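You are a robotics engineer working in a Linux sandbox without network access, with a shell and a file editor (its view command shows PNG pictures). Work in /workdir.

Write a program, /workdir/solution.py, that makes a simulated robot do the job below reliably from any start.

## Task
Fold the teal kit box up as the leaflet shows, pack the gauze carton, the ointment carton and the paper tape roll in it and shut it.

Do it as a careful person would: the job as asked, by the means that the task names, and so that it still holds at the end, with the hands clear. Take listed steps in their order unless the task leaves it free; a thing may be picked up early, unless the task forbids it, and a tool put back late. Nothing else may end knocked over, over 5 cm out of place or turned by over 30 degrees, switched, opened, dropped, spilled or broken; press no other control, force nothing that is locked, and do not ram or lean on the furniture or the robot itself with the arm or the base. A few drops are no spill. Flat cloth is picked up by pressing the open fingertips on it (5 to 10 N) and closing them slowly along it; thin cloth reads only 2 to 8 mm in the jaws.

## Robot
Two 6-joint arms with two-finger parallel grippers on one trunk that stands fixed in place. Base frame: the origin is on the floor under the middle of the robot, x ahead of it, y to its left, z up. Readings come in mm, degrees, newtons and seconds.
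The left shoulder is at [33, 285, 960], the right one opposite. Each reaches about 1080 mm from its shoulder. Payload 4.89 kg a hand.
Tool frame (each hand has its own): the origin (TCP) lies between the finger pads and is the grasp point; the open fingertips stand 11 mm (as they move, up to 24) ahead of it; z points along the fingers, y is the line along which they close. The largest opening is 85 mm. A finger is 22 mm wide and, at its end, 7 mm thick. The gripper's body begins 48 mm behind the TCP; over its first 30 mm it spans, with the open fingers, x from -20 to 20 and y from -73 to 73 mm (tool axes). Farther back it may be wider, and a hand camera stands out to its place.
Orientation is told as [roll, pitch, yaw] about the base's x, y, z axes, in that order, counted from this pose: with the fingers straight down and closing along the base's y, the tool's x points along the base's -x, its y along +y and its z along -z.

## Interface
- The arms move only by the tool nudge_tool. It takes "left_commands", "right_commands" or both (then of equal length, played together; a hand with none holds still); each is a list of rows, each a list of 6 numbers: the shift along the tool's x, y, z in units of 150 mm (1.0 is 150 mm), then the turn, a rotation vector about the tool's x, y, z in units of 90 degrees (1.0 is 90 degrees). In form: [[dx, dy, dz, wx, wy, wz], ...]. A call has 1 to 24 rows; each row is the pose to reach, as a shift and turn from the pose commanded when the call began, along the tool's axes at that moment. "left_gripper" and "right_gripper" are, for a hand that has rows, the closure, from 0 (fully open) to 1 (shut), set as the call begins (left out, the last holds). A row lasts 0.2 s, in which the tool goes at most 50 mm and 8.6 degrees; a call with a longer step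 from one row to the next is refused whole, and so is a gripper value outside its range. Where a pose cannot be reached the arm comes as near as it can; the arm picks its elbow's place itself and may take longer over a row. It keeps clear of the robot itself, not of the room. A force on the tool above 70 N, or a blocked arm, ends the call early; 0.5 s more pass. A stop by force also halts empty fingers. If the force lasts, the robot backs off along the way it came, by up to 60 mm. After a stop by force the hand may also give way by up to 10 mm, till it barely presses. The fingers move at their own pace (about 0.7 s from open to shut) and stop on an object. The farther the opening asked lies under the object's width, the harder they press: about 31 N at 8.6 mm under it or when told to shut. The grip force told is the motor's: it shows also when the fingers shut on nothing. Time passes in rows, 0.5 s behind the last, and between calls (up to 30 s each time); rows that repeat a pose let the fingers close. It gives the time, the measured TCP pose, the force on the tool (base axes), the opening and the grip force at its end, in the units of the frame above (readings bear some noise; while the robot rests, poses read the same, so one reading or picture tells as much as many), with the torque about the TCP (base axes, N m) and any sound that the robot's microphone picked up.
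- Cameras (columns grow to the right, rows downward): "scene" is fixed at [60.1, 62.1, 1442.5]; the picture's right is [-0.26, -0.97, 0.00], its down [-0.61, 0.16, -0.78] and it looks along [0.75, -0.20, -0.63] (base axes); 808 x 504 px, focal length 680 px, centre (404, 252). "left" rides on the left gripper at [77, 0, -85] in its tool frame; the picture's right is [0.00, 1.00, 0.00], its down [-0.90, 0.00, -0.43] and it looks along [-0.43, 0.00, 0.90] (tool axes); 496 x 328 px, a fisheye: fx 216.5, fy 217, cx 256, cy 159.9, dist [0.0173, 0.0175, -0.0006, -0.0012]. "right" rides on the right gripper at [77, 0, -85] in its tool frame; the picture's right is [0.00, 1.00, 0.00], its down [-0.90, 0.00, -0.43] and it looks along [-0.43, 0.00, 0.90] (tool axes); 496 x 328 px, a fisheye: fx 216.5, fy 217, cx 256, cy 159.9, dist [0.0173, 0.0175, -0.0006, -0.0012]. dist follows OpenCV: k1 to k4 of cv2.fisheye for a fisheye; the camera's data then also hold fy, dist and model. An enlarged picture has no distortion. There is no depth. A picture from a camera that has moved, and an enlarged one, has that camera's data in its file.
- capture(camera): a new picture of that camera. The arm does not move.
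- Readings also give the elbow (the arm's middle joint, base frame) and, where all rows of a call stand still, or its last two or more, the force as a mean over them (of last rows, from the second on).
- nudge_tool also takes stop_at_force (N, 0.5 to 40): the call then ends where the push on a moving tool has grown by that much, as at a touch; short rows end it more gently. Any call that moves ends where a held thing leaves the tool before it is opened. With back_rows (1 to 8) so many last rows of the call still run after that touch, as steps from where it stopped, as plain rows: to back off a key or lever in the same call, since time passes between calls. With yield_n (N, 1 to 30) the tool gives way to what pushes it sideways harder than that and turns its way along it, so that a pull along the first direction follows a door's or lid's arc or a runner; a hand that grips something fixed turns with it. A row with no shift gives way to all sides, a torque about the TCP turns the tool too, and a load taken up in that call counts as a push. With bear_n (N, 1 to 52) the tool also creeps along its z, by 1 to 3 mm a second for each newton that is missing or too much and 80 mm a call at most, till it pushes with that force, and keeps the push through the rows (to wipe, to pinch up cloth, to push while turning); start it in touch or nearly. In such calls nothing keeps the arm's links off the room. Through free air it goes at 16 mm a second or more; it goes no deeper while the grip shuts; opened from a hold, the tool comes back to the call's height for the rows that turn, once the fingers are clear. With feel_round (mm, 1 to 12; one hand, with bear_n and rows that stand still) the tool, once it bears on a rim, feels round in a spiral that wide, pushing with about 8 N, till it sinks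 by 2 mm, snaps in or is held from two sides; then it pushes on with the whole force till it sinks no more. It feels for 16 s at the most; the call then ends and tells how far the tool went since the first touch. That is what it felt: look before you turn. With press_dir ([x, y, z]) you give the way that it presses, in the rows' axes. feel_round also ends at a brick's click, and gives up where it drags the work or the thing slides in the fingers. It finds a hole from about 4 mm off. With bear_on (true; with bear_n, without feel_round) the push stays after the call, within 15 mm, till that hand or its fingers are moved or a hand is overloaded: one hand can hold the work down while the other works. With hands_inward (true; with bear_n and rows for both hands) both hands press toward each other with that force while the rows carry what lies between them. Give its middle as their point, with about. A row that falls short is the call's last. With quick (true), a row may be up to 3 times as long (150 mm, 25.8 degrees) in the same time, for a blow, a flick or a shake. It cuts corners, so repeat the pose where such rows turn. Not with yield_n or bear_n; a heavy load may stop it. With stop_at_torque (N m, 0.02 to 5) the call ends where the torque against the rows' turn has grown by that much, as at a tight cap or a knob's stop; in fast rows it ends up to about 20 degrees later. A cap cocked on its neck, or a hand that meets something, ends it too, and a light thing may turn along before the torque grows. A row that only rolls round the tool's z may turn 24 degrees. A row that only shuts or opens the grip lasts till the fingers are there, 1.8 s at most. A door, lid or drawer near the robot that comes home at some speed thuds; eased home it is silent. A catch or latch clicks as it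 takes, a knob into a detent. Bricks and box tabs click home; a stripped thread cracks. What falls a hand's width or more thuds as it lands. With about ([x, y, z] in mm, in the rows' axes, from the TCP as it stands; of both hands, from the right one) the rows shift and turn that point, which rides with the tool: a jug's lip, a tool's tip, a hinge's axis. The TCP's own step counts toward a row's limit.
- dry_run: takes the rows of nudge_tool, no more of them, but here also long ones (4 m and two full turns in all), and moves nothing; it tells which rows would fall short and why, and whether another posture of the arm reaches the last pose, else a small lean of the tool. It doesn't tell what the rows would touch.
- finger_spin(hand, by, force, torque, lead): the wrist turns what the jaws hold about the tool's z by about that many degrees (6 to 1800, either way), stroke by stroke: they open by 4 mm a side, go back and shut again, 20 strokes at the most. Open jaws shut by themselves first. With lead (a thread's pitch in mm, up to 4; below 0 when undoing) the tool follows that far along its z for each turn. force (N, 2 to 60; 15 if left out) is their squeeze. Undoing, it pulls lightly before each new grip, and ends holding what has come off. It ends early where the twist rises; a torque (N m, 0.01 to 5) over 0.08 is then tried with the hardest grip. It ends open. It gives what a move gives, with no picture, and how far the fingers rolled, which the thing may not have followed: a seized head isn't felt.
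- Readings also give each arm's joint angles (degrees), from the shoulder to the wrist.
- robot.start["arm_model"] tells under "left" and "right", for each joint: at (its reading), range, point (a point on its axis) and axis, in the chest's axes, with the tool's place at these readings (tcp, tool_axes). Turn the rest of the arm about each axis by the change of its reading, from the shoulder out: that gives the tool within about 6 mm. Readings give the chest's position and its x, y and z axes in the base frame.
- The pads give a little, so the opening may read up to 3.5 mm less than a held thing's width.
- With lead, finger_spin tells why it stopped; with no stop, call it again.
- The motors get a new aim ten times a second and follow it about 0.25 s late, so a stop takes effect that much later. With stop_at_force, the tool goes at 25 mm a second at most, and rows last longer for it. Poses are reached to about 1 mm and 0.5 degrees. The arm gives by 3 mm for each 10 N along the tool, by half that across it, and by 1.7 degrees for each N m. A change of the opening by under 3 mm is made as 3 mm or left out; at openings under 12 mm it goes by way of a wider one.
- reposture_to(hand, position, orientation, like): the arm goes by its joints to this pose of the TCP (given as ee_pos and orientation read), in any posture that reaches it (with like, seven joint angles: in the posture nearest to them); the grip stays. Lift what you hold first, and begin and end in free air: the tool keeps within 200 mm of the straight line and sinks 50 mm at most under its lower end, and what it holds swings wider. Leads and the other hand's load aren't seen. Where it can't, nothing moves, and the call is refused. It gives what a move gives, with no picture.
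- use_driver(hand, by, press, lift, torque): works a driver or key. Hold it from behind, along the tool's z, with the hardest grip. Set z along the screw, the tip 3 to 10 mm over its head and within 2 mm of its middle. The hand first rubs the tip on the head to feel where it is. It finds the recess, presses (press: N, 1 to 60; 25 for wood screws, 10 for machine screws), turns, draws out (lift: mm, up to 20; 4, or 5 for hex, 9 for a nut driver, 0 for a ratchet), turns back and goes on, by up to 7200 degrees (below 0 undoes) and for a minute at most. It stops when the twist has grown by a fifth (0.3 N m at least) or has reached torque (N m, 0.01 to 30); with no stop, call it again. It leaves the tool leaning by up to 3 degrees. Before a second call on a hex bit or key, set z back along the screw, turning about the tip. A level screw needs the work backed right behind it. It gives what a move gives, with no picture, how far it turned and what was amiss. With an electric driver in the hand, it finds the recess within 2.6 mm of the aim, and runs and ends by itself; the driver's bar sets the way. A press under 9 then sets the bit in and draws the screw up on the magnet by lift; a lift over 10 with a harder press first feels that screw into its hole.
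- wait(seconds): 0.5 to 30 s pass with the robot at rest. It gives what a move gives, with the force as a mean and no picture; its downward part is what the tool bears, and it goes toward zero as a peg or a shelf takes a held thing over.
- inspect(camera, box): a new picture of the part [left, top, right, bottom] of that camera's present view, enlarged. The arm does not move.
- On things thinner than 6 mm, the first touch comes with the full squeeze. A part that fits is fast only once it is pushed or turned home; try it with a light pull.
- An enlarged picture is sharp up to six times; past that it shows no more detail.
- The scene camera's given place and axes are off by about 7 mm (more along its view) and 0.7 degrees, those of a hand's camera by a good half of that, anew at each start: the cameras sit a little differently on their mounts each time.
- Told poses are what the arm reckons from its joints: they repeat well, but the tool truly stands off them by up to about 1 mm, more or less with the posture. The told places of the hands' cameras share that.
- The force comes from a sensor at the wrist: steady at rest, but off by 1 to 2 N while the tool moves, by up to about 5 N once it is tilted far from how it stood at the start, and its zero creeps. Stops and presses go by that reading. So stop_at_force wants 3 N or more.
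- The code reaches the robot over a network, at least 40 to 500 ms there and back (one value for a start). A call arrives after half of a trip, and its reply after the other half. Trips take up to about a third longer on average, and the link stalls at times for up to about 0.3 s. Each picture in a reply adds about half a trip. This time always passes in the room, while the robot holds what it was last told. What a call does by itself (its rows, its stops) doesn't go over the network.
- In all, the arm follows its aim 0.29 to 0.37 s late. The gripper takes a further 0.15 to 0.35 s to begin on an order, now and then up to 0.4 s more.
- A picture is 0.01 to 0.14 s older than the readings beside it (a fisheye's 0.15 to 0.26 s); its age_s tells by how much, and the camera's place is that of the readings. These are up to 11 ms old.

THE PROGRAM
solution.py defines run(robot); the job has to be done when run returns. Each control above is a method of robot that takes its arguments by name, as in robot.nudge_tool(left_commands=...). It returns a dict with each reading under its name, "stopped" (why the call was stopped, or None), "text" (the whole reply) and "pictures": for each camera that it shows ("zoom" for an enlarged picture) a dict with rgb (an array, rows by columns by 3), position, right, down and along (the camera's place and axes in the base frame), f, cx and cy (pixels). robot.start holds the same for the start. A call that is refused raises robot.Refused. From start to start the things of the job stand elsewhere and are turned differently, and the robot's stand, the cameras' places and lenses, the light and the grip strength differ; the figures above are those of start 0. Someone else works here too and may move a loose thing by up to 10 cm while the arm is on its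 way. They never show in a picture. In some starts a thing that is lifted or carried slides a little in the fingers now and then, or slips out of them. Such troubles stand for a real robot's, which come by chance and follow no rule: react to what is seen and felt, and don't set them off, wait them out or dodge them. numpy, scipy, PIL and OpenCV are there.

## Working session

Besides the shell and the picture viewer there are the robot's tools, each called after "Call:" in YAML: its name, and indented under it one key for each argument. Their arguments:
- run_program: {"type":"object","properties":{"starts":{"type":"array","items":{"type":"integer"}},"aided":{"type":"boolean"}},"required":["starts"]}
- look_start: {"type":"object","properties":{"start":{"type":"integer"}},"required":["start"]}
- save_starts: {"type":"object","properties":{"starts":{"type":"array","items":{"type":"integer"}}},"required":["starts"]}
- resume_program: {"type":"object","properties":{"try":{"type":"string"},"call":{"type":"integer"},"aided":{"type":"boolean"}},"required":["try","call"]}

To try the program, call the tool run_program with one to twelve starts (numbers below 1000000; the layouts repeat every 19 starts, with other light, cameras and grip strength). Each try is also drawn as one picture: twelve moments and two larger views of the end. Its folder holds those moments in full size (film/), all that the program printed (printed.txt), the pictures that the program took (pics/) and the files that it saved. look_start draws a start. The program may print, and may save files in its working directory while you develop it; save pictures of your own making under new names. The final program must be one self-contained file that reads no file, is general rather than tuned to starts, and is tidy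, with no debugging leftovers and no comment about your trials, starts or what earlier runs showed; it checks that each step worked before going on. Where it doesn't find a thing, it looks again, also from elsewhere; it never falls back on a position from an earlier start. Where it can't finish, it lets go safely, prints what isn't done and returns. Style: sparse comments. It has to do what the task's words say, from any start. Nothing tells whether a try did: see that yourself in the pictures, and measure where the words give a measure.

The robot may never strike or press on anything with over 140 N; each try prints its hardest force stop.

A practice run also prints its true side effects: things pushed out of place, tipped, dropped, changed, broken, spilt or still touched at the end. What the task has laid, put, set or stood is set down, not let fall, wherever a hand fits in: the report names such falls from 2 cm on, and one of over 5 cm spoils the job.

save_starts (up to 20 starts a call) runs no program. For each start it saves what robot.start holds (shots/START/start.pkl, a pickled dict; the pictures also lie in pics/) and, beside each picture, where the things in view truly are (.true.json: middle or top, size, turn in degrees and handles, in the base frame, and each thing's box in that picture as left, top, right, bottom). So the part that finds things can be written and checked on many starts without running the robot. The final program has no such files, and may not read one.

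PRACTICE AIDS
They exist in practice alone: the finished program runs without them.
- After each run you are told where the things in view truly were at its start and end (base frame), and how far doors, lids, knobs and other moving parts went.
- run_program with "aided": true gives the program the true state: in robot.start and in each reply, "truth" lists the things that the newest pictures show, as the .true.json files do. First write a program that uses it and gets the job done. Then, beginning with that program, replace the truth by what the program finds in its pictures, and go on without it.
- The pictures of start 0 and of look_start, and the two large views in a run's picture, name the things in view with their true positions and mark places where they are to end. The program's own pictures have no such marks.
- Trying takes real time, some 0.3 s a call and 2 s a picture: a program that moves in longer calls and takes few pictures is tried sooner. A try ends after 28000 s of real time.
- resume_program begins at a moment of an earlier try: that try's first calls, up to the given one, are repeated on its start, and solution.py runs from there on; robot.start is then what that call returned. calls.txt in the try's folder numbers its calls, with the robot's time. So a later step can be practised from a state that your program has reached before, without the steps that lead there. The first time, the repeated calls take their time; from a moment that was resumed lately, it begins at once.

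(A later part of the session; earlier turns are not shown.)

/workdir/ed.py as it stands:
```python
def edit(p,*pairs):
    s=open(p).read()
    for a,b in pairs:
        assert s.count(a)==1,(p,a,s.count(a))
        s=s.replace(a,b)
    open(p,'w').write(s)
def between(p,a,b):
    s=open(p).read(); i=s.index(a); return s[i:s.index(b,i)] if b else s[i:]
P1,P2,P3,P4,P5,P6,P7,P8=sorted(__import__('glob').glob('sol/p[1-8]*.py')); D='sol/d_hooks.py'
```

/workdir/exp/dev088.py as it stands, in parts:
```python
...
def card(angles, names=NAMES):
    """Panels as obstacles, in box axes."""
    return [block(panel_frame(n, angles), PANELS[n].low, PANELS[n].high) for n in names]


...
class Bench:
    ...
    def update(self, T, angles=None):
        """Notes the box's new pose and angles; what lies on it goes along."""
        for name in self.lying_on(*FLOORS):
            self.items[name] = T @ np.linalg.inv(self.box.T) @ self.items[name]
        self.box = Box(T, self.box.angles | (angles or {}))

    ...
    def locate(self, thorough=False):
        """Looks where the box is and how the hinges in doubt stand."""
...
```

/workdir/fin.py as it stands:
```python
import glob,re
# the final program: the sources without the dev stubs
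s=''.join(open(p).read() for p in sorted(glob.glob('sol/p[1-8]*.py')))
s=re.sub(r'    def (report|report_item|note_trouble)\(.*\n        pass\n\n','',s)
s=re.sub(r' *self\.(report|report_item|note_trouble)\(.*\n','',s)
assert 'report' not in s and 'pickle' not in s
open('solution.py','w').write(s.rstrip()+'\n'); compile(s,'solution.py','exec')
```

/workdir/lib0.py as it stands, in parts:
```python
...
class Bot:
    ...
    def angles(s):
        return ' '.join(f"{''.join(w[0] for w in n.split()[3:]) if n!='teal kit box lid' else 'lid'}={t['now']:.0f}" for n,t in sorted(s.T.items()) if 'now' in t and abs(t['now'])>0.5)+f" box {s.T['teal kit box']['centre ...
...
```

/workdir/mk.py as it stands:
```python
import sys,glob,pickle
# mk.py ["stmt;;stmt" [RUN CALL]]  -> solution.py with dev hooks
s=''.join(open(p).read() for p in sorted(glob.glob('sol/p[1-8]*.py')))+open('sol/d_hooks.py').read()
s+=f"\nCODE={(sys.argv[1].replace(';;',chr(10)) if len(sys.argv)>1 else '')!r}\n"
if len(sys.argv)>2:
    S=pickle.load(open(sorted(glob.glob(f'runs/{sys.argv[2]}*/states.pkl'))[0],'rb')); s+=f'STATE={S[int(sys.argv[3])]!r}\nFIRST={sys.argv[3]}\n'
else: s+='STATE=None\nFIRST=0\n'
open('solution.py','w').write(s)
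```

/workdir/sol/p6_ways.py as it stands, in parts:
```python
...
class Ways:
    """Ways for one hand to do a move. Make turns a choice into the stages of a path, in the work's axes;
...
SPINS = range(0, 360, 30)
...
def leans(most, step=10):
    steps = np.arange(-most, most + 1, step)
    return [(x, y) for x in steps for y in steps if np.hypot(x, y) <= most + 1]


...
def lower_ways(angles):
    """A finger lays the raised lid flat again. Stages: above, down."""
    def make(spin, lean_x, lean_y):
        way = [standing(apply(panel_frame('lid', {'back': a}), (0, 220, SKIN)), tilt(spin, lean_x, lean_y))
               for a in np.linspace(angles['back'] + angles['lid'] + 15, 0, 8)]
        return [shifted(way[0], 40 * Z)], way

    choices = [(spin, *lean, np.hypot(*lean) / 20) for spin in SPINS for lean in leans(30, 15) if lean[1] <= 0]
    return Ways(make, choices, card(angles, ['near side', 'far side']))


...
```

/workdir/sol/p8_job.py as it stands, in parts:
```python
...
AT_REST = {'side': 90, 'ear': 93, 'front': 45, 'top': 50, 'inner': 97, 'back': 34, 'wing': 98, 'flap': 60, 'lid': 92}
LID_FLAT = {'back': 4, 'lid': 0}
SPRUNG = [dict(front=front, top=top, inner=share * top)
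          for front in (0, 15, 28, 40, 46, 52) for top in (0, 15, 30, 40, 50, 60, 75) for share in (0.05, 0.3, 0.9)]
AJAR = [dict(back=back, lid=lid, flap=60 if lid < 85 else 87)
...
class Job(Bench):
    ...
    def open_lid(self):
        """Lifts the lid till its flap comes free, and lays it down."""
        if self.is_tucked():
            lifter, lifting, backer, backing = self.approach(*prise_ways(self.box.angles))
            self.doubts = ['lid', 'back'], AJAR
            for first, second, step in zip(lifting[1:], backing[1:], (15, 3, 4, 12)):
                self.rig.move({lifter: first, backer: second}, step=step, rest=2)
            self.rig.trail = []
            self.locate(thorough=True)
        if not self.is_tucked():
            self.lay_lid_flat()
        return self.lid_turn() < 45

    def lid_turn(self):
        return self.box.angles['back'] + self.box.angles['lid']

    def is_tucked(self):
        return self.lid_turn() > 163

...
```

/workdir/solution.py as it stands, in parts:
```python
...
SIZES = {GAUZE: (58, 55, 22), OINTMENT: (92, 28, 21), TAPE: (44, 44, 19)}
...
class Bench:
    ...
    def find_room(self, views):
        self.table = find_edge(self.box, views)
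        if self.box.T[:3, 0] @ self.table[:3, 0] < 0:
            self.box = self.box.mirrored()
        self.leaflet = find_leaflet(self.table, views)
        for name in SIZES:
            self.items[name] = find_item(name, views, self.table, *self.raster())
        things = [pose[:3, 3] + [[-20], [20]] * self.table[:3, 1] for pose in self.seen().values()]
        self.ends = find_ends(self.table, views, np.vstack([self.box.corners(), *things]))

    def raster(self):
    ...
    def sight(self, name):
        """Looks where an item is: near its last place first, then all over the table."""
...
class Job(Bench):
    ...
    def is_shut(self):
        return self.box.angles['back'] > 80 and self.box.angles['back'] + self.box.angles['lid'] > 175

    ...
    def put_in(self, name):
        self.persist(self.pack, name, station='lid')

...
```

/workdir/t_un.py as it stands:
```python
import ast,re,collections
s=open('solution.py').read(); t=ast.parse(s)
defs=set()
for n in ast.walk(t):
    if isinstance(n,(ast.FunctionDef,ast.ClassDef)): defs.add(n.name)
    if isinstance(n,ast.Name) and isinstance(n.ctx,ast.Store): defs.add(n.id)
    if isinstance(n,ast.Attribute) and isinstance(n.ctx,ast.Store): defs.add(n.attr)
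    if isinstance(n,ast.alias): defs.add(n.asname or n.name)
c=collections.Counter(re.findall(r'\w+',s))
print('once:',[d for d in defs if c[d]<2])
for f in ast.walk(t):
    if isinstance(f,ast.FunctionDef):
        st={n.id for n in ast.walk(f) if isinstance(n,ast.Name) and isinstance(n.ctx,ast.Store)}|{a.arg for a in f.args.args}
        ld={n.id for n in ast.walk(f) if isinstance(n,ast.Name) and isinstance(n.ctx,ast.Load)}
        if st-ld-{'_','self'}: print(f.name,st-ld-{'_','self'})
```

```bash
cd /workdir && export OMP_NUM_THREADS=1 && cat > /tmp/e.py <<'E'
from ed import *
edit(P8,("""            self.rig.trail = []
            self.locate(thorough=True)
        if not self.is_tucked():
""","""            self.rig.trail = []
            self.update(self.box.T, LID_FREE)
            self.locate()
        if not self.is_tucked():
"""),
("""LID_FLAT = {'back': 4, 'lid': 0}
""","""LID_FLAT = {'back': 4, 'lid': 0}
LID_FREE = {'back': 52, 'lid': 52, 'flap': 66}
"""))
E
PYTHONPATH=. python /tmp/e.py; sed -n 1,110p sol/p6_ways.py; cat sol/d_hooks.py | sed -n 90,144p; cat runs/103*/log.txt | head -5
```

```text
# ---------------------------------------------------------------- choosing among ways to do a move

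NEVER = 1e3


def strain(room, comfort):
    return np.where(room < 0, NEVER, 10 * np.clip(1 - room / comfort, 0, 1) ** 2)


class Ways:
    """Ways for one hand to do a move. Make turns a choice into the stages of a path, in the work's axes;
    the last entry of a choice is its cost. The gripper keeps off the blocks; its pads may meet the touched.
    In so many last poses, the work rides along."""

    def __init__(self, make, choices, blocks=(), touched=(), opening=0.0, load=(), riding=0):
        self.make, self.opening, self.load, self.blocks = make, opening, load, list(blocks)
        paths = np.array([np.concatenate(make(*choice[:-1])) for choice in choices])
        grip = np.array([*gripper_balls(opening), *load])
        balls = carried(paths[:, :paths.shape[1] - riding], grip)
        costs = (np.array([choice[-1] for choice in choices], float)
                 + strain(clearance(balls, grip[:, 3], blocks).min(1), 6) / 2
                 + strain(clearance(balls[..., PADS:, :], grip[PADS:, 3], touched).min(1), 10) / 2)
        good = np.flatnonzero(costs < NEVER / 2)
        self.choices, self.costs = [choices[k][:-1] for k in good], costs[good]
        ends = np.cumsum([len(stage) for stage in make(*choices[0][:-1])]) - 1
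        self.paths = paths[good][:, np.union1d(ends, np.linspace(0, ends[-1], 7).round().astype(int))]

    def shun(self, choices):
        self.costs = self.costs + [4 * choices.count(choice) for choice in self.choices]

    def rated(self, hand, T, walls, keep):
        """The best of them for this hand: their costs, their choices, and the arm's balls on the way."""
        poses = in_room(T, self.paths)
        q = joints(hand, poses)
        slack = np.minimum(q - JOINT_LOW, JOINT_HIGH - q).min((1, 2), initial=NEVER)
        costs = self.costs + strain(slack, 20) + NEVER * (np.abs(np.diff(q[..., 5])) > 150).any(1)
        tall = [b for b in moved_blocks(T, self.blocks) if b[0][2, 3] > T[2, 3] + 70]
        left, good = [k for k in np.argsort(costs) if costs[k] < NEVER], []
        while left and len(good) < keep / 2:
            batch, left = left[:keep], left[keep:]
            arm = Posture(hand, poses[batch], self.opening, self.load)
            costs[batch] += (strain(arm.own_room().min(1), 40) + strain(arm.room(walls).min(1), 25)
                             + strain(arm.room(tall, arm.gripper).min(1), 25))
            good += [k for k in batch if costs[k] < NEVER]
        good.sort(key=costs.__getitem__)
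        arm = Posture(hand, poses[good], self.opening, self.load)
        return costs[good], [self.choices[k] for k in good], arm.balls[:, :, PADS - 2:], arm.shy_radii[PADS - 2:]


def choose(T, walls, worker, helper=None, hands=HANDS, keep=80):
    """The cost of the easiest way to do a move, the working hand, and the choices for it and the helping hand."""
    best = (NEVER, None, None, None)
    for hand in hands:
        costs, choices, balls, radii = worker.rated(hand, T, walls, keep)
        if not choices or costs[0] >= best[0]:
            continue
        if helper is None:
            idle = Posture(OTHER[hand], rest_pose(OTHER[hand], walls), WIDEST)
            other_costs, other_choices = np.zeros(1), [None]
            others, other_radii = idle.balls[None, None], idle.shy_radii + 12
        else:
            other_costs, other_choices, others, other_radii = helper.rated(OTHER[hand], T, walls, 3 * keep)
        for cost, choice, arm in zip(costs, choices, balls):
            count = np.searchsorted(other_costs, best[0] - cost - 0.3)
            if count == 0:
                break
            gaps = np.full(count, 500.0)
            for pose in arm:
                near = np.flatnonzero(gaps > 0)
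                gaps[near] = np.minimum(gaps[near], ball_gaps(pose, radii, others[near], other_radii).min(1))
            totals = cost + other_costs[:count] + strain(gaps - 4, 30)
            if totals.min() < best[0]:
                best = (totals.min(), hand, choice, other_choices[totals.argmin()])
    return best


# ---------------------------------------------------------------- the moves, in box axes

EDGE = 46.0  # where the table's edge runs under the box
TABLE_TOP = [block(np.eye(4), (-600, -900, -30), (EDGE, 900, 0))]
GROUND = block(np.eye(4), (-600, -900, -60), (600, 900, 0))
WALL_TOP = 50.8
PRELOAD = 5.0  # a finger that is sent this far into the card presses with about 15 N
FINGER = grid((-11, 11), (-7, 7), np.arange(-30, 0.1))  # the edges of the shut fingers, from the middle of their tip
SPINS = range(0, 360, 30)


def tilt(spin, lean_x=0.0, lean_y=0.0):
    """Fingers down, the camera to -x at spin 0; the wrist leans toward +x and +y."""
    return rot([-lean_y, lean_x, 0]) @ rot(spin * Z) @ DOWN


def tool(point, R, anchor=(0, 0, 24)):
    return frame(R, np.asarray(point, float) - R @ anchor)


def standing(point, R):
    """Shut fingers that stand on a level face at this point."""
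    return tool(np.asarray(point, float) - (FINGER @ R[2]).min() * Z, R)


def touching(name, angles, R, spot):
    """Shut fingers that touch a panel's outer face, their tip behind this spot of it."""
    F = panel_frame(name, angles)
    points = FINGER @ R.T @ F[:3, :3]
    reach = points[PANELS[name].holds(points + spot), 2].max()
    return tool(apply(F, spot - (SKIN + reach) * Z), R)


def raised(pose, height):
        pickle.dump(STATES,open('states.pkl','wb'))
        log(f'#{self.rig.robot.n} {name}',*[x if isinstance(x,str) else round(x) for x in a if isinstance(x,(str,int,float))])
        return f(self,*a,**k)
    setattr(cls,name,g)
for _n in ('plan_stations','drag','fold','lay_lid_flat','roll_over','carry','tuck','open_lid','shift_item','draw_near','draw_free','change_station','push_in','let_go'):
    if hasattr(Job,_n): traced(Job,_n)
_settle=Rig.settle
def _settled(self,hands):
    for h in hands:
        d,a=gap(self.pose(h),self.aim[h])
        if d>4 or a>2: log('   SHORT',self.robot.n,h,round(d),round(a),'q',np.array(self.reading[h+'_joint angles']),'want',joints(h,self.target[h]))
    _settle(self,hands)
Rig.settle=_settled
_check=Rig.check_grip
def _checked(self,h):
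    log('   holds',self.robot.n,round(self.opening[h],1),self.width(h),self.squeeze(h)); return _check(self,h)
Rig.check_grip=_checked
_run=run
def run(robot):
    r=Spy(robot); r.n+=FIRST
    try:
        if not CODE: _run(r)
        else:
            j=Job(r)
            if STATE: restore(j,STATE)
            try: exec(CODE,globals()|{'j':j,'robot':r})
            finally: STATES[r.n]=j.box and plain(dump(j)); pickle.dump(STATES,open('states.pkl','wb'))
    except Exception: print(traceback.format_exc()[-400:]); log(traceback.format_exc()); robot.capture(camera='scene')
    t=TRUTH.get('teal kit box')
    if t: log('#',r.n,'end',{short(k):round(v) for k,v in true_angles(Box(np.eye(4))).items()})
def watch(j,keys,points=None):
    """dev: after every move, log true angles, tool poses and forces in box axes"""
    rig=j.rig; mv=rig.move; T=j.box.T; L=np.linalg.inv(T)
    def g(paths,*a,**k):
        try: return mv(paths,*a,**k)
        finally:
            rig.look('scene',apply(T,grid((-95,95),(-130,0),(0,90)) if points is None else points)); A=true_angles(j.box); tb=TRUTH['teal kit box']
            log(' w',rig.robot.n,*[f'{short(k)}{A.get(k,-99):.0f}' for k in keys],*[f"{h[0]}{apply(L@rig.pose(h),(0,0,tip_lead(rig.width(h)))).round().astype(int).tolist()}F{(rig.force(h)@T[:3,:3]).round().astype(int).tolist()}w{rig.width(h):.0f}/{rig.reading[h+'_grip_force']:.0f}".replace(' ','') for h in (paths or HANDS)],'box',apply(L,tb['centre'])[:2].round(),round(wrap(tb['yaw']+90-heading(T[:3,1]))))
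    rig.move=g
def truth(j,tag=''):
    for c in ('scene','left'): j.rig.look(c)
    b=TRUTH['teal kit box']; L=np.linalg.inv(frame(rot(b['yaw']*Z),b['centre'])); A=true_angles(j.box); B=np.linalg.inv(j.box.T)
    log(' T',j.rig.robot.n,tag,'box',apply(B,b['centre']).round(),round(wrap(b['yaw']+90-heading(j.box.T[:3,1]))),'t',b.get('tilt'),*[f'{k}{A.get(k,-99):.0f}' for k in ('back','lid','flap')],*[f"{n[0]}{apply(L,TRUTH[n]['centre'])[:2].round().astype(int).tolist()}".replace(' ','') for n in SIZES if n in TRUTH],*[f"{h[0]}{apply(B@j.rig.pose(h),(0,0,tip_lead(j.rig.width(h)))).round().astype(int).tolist()}F{(j.rig.force(h)@j.box.T[:3,:3]).round().astype(int).tolist()}".replace(' ','') for h in HANDS])
def traced_moves(j,split=False):
    mv=j.rig.move
    def g(paths,*a,**k):
        P={h:np.reshape(p,(-1,4,4)) for h,p in paths.items()}; n=max([len(p) for p in P.values()]+[1])
        if k.get('step',10)>20: return mv(paths,*a,**k)
        try:
            if split and 1<n<=split:
                for i in range(n-1): mv({h:p[min(i,len(p)-1)] for h,p in P.items()},*a,**k); truth(j,'.')
                return mv({h:p[-1] for h,p in P.items()},*a,**k)
            return mv(paths,*a,**k)
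        finally: truth(j)
    j.rig.move=g
 T 626  box [2. 1. 2.] 0 t 0 back87 lid88 flap90 g[-32,-20] o[7,48] p[17,-43] l[-190,-161,404]F[-1,0,0] r[557,-75,415]F[0,0,0]
#626 open_lid
   plan l[90,0] r[270,30]
 T 629  box [2. 1. 2.] 0 t 0 back87 lid88 flap90 g[-32,-20] o[7,48] p[17,-43] l[-190,-161,404]F[0,0,0] r[558,-76,404]F[0,0,0]
 635 see -43,-124,-6.1 err [-1.4  1.6] -0.0 0.88/308 sd0.2
```

```bash
cd /workdir && export OMP_NUM_THREADS=1 && cat > /tmp/e.py <<'E'
from ed import *
edit(P6,("""    choices = [(spin, *lean, np.hypot(*lean) / 20) for spin in SPINS for lean in leans(30, 15) if lean[1] <= 0]
    return Ways(make, choices, card(angles, ['near side', 'far side']))
""","""    if angles['back'] + angles['lid'] > 60:
        choices = [(spin, x, y, np.hypot(x, y + 35) / 10) for spin in SPINS for x, y in leans(45, 15) if y < 0]
        return Ways(make, choices, card(angles), riding=7)
    choices = [(spin, *lean, np.hypot(*lean) / 20) for spin in SPINS for lean in leans(30, 15) if lean[1] <= 0]
    return Ways(make, choices, card(angles, ['near side', 'far side']))
"""))
E
PYTHONPATH=. python /tmp/e.py; grep -n "def leans" -A6 sol/p6_ways.py; python mk.py "V=j.better_pictures(apply(j.box.T,40*Y));;j.box=fit_box(j.box,V,dict(back=5,lid=5),reaches=(12,8,5,3,2),cameras=j.rig.errors)[0];;mv=j.rig.move;;traced_moves(j,8);;j.persist(j.open_lid);;j.rig.move=mv;;truth(j);;j.close();;j.let_go()" ../exp/s151 605
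```

```text
126:def leans(most, step=10):
127-    steps = np.arange(-most, most + 1, step)
128-    return [(x, y) for x in steps for y in steps if np.hypot(x, y) <= most + 1]
129-
130-
131-def press_ways(spots, blocks, most=30, strokes=(np.eye(4),)):
132-    """A shut finger comes down on one of the spots (x, y, z, cost), and may drag the card by these motions.
```

Call:
resume_program:
  try: "091_start151"
  call: 605
  aided: true

```text
start 151: the program ran to its end; ended at 1740 s after 216 calls; force stops 0; side effects: none; picture: runs/104_start151/film.png
truly, at the start (base frame, mm): teal kit box middle [711.0, 257.0, 741.0], turned 118.0 degrees; gauze carton middle [941.0, 173.0, 751.0], turned 136.0 degrees; teal kit box inside top [710.0, 256.0, 743.0], turned 118.0 degrees; ointment carton middle [986.0, 287.0, 750.0], turned -116.0 degrees; paper tape roll middle [323.0, 236.0, 749.0], turned 96.0 degrees; teal kit box left lid wing middle [588.0, 74.0, 741.0], turned to 0.0 degrees (shut 90.0, open 0.0); teal kit box left back ear middle [678.0, 109.0, 741.0], turned to 0.0 degrees (shut 90.0, open 0.0); teal kit box lid middle [542.0, 168.0, 741.0], turned to -0.0 degrees (shut 90.0, open 0.0); teal kit box lid flap middle [463.0, 127.0, 741.0], turned to 0.0 degrees (shut 90.0, open 0.0); teal kit box left side middle [765.0, 155.0, 741.0], turned to 0.0 degrees (shut 90.0, open 0.0); leaflet middle [665.0, 534.0, 873.0], turned -3.0 degrees; teal kit box back wall middle [624.0, 212.0, 741.0], turned to -0.0 degrees (shut 90.0, open 0.0); teal kit box right lid wing middle [490.0, 260.0, 741.0], turned to 0.0 degrees (shut 90.0, open 0.0); teal kit box right back ear middle [571.0, 314.0, 741.0], turned to 0.0 degrees (shut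 90.0, open 0.0); teal kit box right side middle [658.0, 360.0, 741.0], turned to 0.0 degrees (shut 90.0, open 0.0); teal kit box left front ear middle [853.0, 201.0, 741.0], turned to -0.0 degrees (shut 90.0, open 0.0)
truly, at the end (base frame, mm): teal kit box middle [553.0, 217.0, 741.0], turned -94.0 degrees; teal kit box inside top [555.0, 217.0, 743.0], turned -94.0 degrees; teal kit box wall top middle [482.0, 222.0, 790.0], turned to 85.3 degrees (shut 90.0, open 0.0); teal kit box lid flap middle [491.0, 221.0, 772.0], turned to 87.7 degrees (shut 90.0, open 0.0); teal kit box front wall middle [479.0, 222.0, 766.0], turned to 89.4 degrees (shut 90.0, open 0.0); teal kit box lid middle [560.0, 216.0, 791.0], turned to 91.8 degrees (shut 90.0, open 0.0); teal kit box inner wall middle [486.0, 221.0, 766.0], turned to 93.8 degrees (shut 90.0, open 0.0); teal kit box left side middle [560.0, 308.0, 766.0], turned to 90.5 degrees (shut 90.0, open 0.0); teal kit box right front ear middle [478.0, 160.0, 765.0], turned to 89.6 degrees (shut 90.0, open 0.0)
truly, parts that move: teal kit box left lid wing turns from 90 (shut) to 0 (open) degrees: 0 at the start, 0 to 99.9 on the way, 99.7 at the end; teal kit box left back ear turns from 90 (shut) to 0 (open) degrees: 0 at the start, 0 to 90 on the way, 89.4 at the end; teal kit box lid turns from 90 (shut) to 0 (open) degrees: -0 at the start, -0 to 91.8 on the way, 91.8 at the end; teal kit box lid flap turns from 90 (shut) to 0 (open) degrees: 0 at the start, 0 to 101.9 on the way, 87.7 at the end; teal kit box left side turns from 90 (shut) to 0 (open) degrees: 0 at the start, 0 to 90.5 on the way, 90.5 at the end; teal kit box back wall turns from 90 (shut) to 0 (open) degrees: -0 at the start, -0 to 90.5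 on the way, 87.3 at the end; teal kit box right lid wing turns from 90 (shut) to 0 (open) degrees: 0 at the start, 0 to 95.5 on the way, 92.2 at the end; teal kit box right back ear turns from 90 (shut) to 0 (open) degrees: 0 at the start, 0 to 91 on the way, 89.7 at the end
```

```bash
cd /workdir && cp final_090.py solution.py; cat runs/104*/log.txt | cut -c1-190; cat runs/104*/printed.txt
```

```text
#624 open_lid
   plan l[90,0] r[270,30]
 T 627  box [2. 1. 2.] 0 t 0 back87 lid88 flap90 g[-32,-20] o[7,48] p[17,-43] l[-190,-161,403]F[0,0,0] r[557,-76,403]F[0,0,0]
 633 see -43,-124,-6.0 err [-1.5  1.7] 0.0 0.89/308 sd0.2
 T 636  box [2. 2. 2.] 0 t 0 back87 lid88 flap90 g[-32,-20] o[7,48] p[17,-43] l[-10,-82,53]F[-1,0,1] r[-10,101,35]F[0,-1,0]
 T 639  box [1. 3. 3.] -1 t 0 back87 lid88 flap90 g[-32,-22] o[6,47] p[17,-43] l[-10,-72,53]F[0,-7,3] r[-9,91,34]F[0,6,0]
 T 642 . box [1. 3. 3.] -1 t 0 back87 lid88 flap90 g[-32,-22] o[6,47] p[17,-43] l[-10,-72,53]F[0,-6,3] r[-9,91,35]F[1,6,0]
 T 645 . box [1. 3. 3.] -1 t 0 back87 lid84 flap92 g[-32,-22] o[6,47] p[17,-43] l[-11,-71,63]F[-1,-5,1] r[-10,91,34]F[0,6,0]
 T 648 . box [2. 2. 3.] -1 t 0 back86 lid79 flap93 g[-32,-21] o[6,48] p[17,-42] l[-10,-70,75]F[0,-5,1] r[-10,91,34]F[0,5,0]
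 T 651 . box [2. 1. 2.] -1 t 0 back85 lid75 flap95 g[-32,-21] o[6,49] p[17,-42] l[-10,-66,87]F[0,-5,2] r[-10,91,34]F[0,5,0]
 T 654  box [ 2. -0.  2.] -1 t 0 back84 lid71 flap95 g[-32,-21] o[6,48] p[17,-42] l[-10,-62,99]F[0,-6,3] r[-10,91,34]F[0,6,0]
 T 657 . box [ 1. -0.  2.] -1 t 0 back55 lid54 flap67 g[-32,-20] o[7,48] p[18,-42] l[-10,-101,98]F[0,0,0] r[-10,129,34]F[-1,0,0]
 T 660  box [ 1. -0.  2.] -1 t 0 back52 lid52 flap67 g[-32,-20] o[7,48] p[18,-42] l[-10,-101,106]F[0,0,0] r[-10,129,109]F[-1,0,0]
 663 see -43,-125,-6.6 err [0.2 0.8] 0.4 0.94/354 sd0.2 back=55(52) lid=49(52)
#663 lay_lid_flat
   plan r[240,30,-15] l[-10,-70,51,90,-30,0]
 668 see -43,-124,-6.7 err [0.4 1. ] 0.3 0.90/427 sd0.2
 T 671  box [ 1. -0.  2.] 0 t 0 back52 lid52 flap67 g[-32,-20] o[7,48] p[18,-42] l[-10,-71,66]F[0,-1,1] r[0,3,172]F[-1,0,1]
 T 674  box [ 1. -0.  2.] 0 t 0 back52 lid52 flap67 g[-32,-20] o[7,48] p[18,-42] l[-10,-71,52]F[0,-1,10] r[0,3,173]F[-1,0,1]
 T 677  box [ 1. -0.  2.] 0 t 0 back52 lid52 flap67 g[-32,-20] o[7,48] p[18,-42] l[-10,-70,52]F[0,-2,15] r[1,2,173]F[-1,0,1]
 T 682  box [ 1. -0.  2.] 0 t 0 back-0 lid0 flap67 g[-32,-20] o[7,49] p[18,-42] l[-10,-70,52]F[0,-2,15] r[1,219,7]F[0,-1,6]
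 T 686  box [1. 1. 2.] 0 t 0 back3 lid7 flap67 g[-32,-21] o[7,48] p[18,-43] l[-10,-70,52]F[0,-1,14] r[0,2,173]F[0,-1,1]
 T 689  box [1. 1. 2.] 0 t 0 back3 lid7 flap67 g[-32,-21] o[7,48] p[18,-43] l[-10,-71,94]F[0,-1,0] r[0,2,173]F[-1,0,0]
 692 see -44,-125,-6.8 err [-1.4  1.4] 0.2 0.87/445 sd0.3 back=2(3) lid=8(7) flap=60(67)
 T 694  box [1. 2. 2.] 0 t 0 back3 lid7 flap67 g[-32,-21] o[7,48] p[18,-43] l[-10,-70,94]F[0,-1,0] r[1,3,173]F[-1,0,0]
 697 gauze box -32,-21,3,88 t0 err [-1.2  1.5] 0 z754 t0
#697 carry
   plan l[0,0]
 704 see -43,-126,-6.7 err [-2.   0.9] 0.4 0.87/611 sd0.2 flap=60(67)
 712 see -45,-123,-0.5 err [-1.   1.7] 0.6 0.88/572 sd0.2 flap=60(67)
 715 ointm box 8,49,3,1 t0 err [-0.8  0.6] 1 z753 t0
 718 paper box 16,-39,3,7 t0 err [0.5 3.3] -17 z752 t0
#718 shift_item paper tape roll
#718 draw_free paper tape roll
   plan r[16,-39,22,0,0,0] l[-20,220,3,90,0,0]
 724 see -45,-123,-0.6 err [-1.   1.7] 0.4 0.85/452 sd0.2 flap=60(67)
 733 see -45,-123,-0.7 err [-1.1  1.7] 0.4 0.76/511 sd0.2 flap=60(67)
 748 gauze box -33,-17,3,-88 t0 err [-0.8  2.3] 0 z754 t0
 748 ointm box 6,50,3,0 t0 err [-0.2  1.9] -0 z753 t0
 748 paper box 45,-10,3,-29 t0 err [0.2 2.8] 37 z752 t0
   plan l turn 0 lean 0 [0, 0, 0, 180] [32, -10, 3, 0]
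 753 paper box 46,-10,3,-29 t0 err [0.2 1.8] 37 z752 t0
   holds 760 40.5 43.5 17.7
 765 see -45,-123,-0.5 err [-1.   1.6] 0.5 0.88/569 sd0.2 flap=60(67)
   holds 765 40.5 43.5 18.2
 772 see -45,-123,-0.5 err [-1.   1.6] 0.5 0.87/582 sd0.2 flap=60(67)
 775 paper box 28,-9,3,0 t0 err [-0.3  2.7] 37 z752 t0
#775 tuck
   plan r[180,60,0] l[0,90,0]
 782 see -45,-123,-0.6 err [-1.   1.7] 0.5 0.83/539 sd0.2 flap=60(67)
 796 see -44,-126,-3.1 err [-1.8  0.9] -0.0 0.88/390 sd0.2 back=82(87) lid=96(92)
#796 push_in
   plan l[0,15]
 801 see -45,-126,-3.0 err [-2.   1.2] 0.1 0.90/354 sd0.2 back=82(87)
 808 see -122,-121,-3.7 err [-1.9  1.7] 0.4 0.85/307 sd0.2 back=82(87) lid=92(92)
 821 see1 -121,-120,-3.8 err [-1.   0.8] 0.2 0.92/787 sd0.2 back=88(87) lid=91(92)
#821 let_go
# 821 end {'front': 89, 'top': 85, 'inner': 94, 'back': 87, 'lid': 92, 'flap': 88, 'ns': 90, 'nfe': 90, 'nbe': 90, 'nw': 92, 'fs': 90, 'fbe': 89, 'fw': 100}
```

View /workdir/runs/104_start151/film.png

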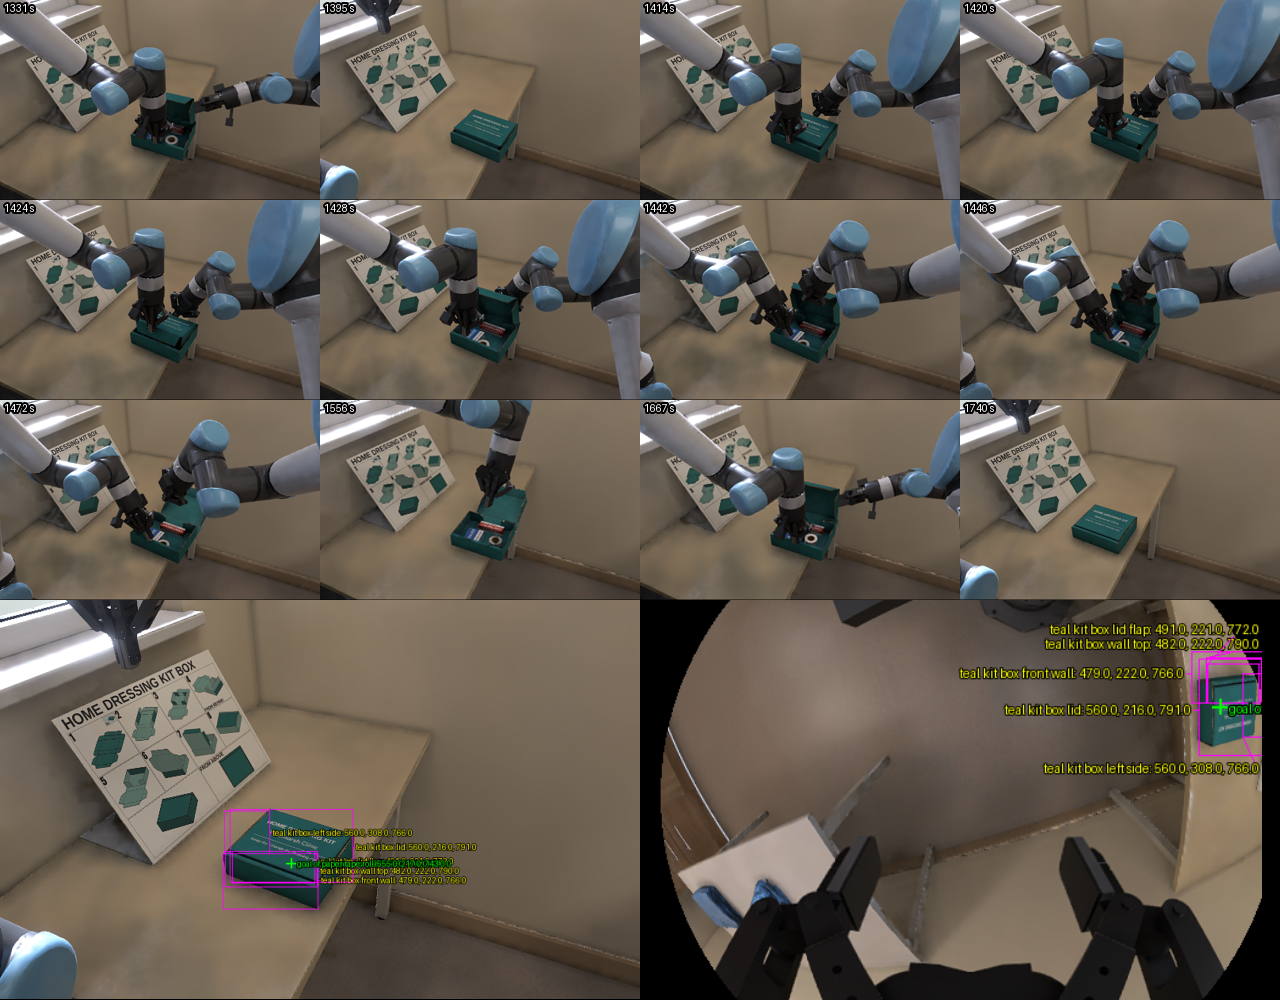

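```bash
cd /workdir && export OMP_NUM_THREADS=1 && cat > /tmp/e.py <<'E'
from ed import *
edit(P8,("""        return self.lid_turn() < 45
""","""        return self.lid_turn() < 45 or self.is_shut()
"""),
("""            for name in SIZES:
                self.sight(name)
                self.put_in(name)
            if not all(map(self.packed, SIZES)):
""","""            for name in () if self.is_shut() else SIZES:
                self.sight(name)
                self.put_in(name)
            if not all(map(self.packed, SIZES)):
"""))
E
PYTHONPATH=. python /tmp/e.py; python fin.py; python t_un.py; grep -cE '.{121,}' solution.py; wc -l solution.py; cp solution.py final_105.py; cp -r sol sol_bak105; diff final_090.py final_105.py | head -220
```

```text
once: ['run']
0
2514 solution.py
1378a1379,1381
>     if angles['back'] + angles['lid'] > 60:
>         choices = [(spin, x, y, np.hypot(x, y + 35) / 10) for spin in SPINS for x, y in leans(45, 15) if y < 0]
>         return Ways(make, choices, card(angles), riding=7)
1484a1488,1505
> def prise_ways(angles):
>     """Two shut fingers take a lid that is ajar between them, and the one at the flap lifts it.
>     The ways of both. Stages: above, down, in, up, off."""
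>     def edge(y, turn):
>         return apply(panel_frame('lid', angles | {'lid': turn - angles['back']}), (-10, y, 0))
> 
>     def ways(points, side):
>         def make(spin, lean):
>             R = tilt(spin, lean)
>             way = [standing(point + side * (FINGER @ R[1]).max() * Y, R) for point in points]
>             outside, off = shifted(way[0], 12 * side * Y), shifted(way[-1], 40 * side * Y)
>             return [raised(outside, 115)], [outside], way[:1], way, [off, raised(off, 130)]
> 
>         return Ways(make, [(spin, lean, abs(lean) / 8) for spin in (90, 270) for lean in (-30, -15, 0, 15, 30)])
> 
>     return ways([edge(258, turn) for turn in (178.5, 174, 169, 164, 159)], -1), ways([edge(121, 180) - 18 * Z], 1)
> 
> 
1847a1869
> LID_FREE = {'back': 52, 'lid': 52, 'flap': 66}
1851c1873
<         for back in range(4, 90, 7) for lid in range(1, 95, 7) if lid < back + 25]
---
>         for back in range(4, 90, 7) for lid in range(1, 95, 7) if lid < back + 45]
1993c2015
<         """Brings the box to this pose, unless it is near enough."""
---
>         """Brings the box to this pose, unless it is near enough or its lid leaves no wall to take it by."""
1996c2018
<         if self.is_at(goal, 7, 16):
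---
>         if self.is_at(goal, 7, 16) or self.lid_turn() > 130:
2096c2118,2119
<             holding = press_ways(on_card((0, -10, 0), (0, 15, 1)), card(self.box.angles))
---
>             spots = [(-10, -70.5, WALL_TOP, 0)] if self.lying_on('base') else on_card((0, -10, 0), (0, 15, 1))
>             holding = press_ways(spots, card(self.box.angles))
2098c2121
<             self.doubts = ['back', 'lid'], sweep('back', range(0, 41, 4))
---
>             self.doubts = ['back', 'lid'], AJAR if self.box.angles['lid'] > 10 else sweep('back', range(0, 41, 4))
2337,2338c2360,2361
<     def shut(self):
<         if not self.is_shut():
---
>     def tuck(self):
>         if not self.is_tucked():
2340c2363
<         return self.stays_shut()
---
>         return self.is_tucked()
2361a2385,2404
>     def open_lid(self):
>         """Lifts the lid till its flap comes free, and lays it down."""
>         if self.is_tucked():
>             lifter, lifting, backer, backing = self.approach(*prise_ways(self.box.angles))
>             self.doubts = ['lid', 'back'], AJAR
>             for first, second, step in zip(lifting[1:], backing[1:], (15, 3, 4, 12)):
>                 self.rig.move({lifter: first, backer: second}, step=step, rest=2)
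>             self.rig.trail = []
>             self.update(self.box.T, LID_FREE)
>             self.locate()
>         if not self.is_tucked():
>             self.lay_lid_flat()
>         return self.lid_turn() < 45 or self.is_shut()
> 
>     def lid_turn(self):
>         return self.box.angles['back'] + self.box.angles['lid']
> 
>     def is_tucked(self):
>         return self.lid_turn() > 163
> 
2363c2406
<         return self.box.angles['back'] > 80 and self.box.angles['back'] + self.box.angles['lid'] > 175
---
>         return self.box.angles['back'] > 80 and self.lid_turn() > 175
2430,2435c2473,2485
<         for name in SIZES:
<             self.sight(name)
<             self.put_in(name)
<         if not all(map(self.packed, SIZES)):
<             raise Failed('not all items lie in the tray')
<         self.persist(self.shut, station='lid')
---
>         """A lid that does not go home is opened again, and the items are put right."""
>         for attempt in range(3):
>             if attempt:
>                 print('The lid has not gone home and is opened again.')
>                 self.persist(self.open_lid)
>             for name in () if self.is_shut() else SIZES:
>                 self.sight(name)
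>                 self.put_in(name)
>             if not all(map(self.packed, SIZES)):
>                 raise Failed('not all items lie in the tray')
>             self.persist(self.tuck, station='lid')
>             if self.stays_shut():
>                 break
2438c2488
<             raise Failed('the lid has come up again')
---
>             raise Failed('the lid does not stay shut')
```

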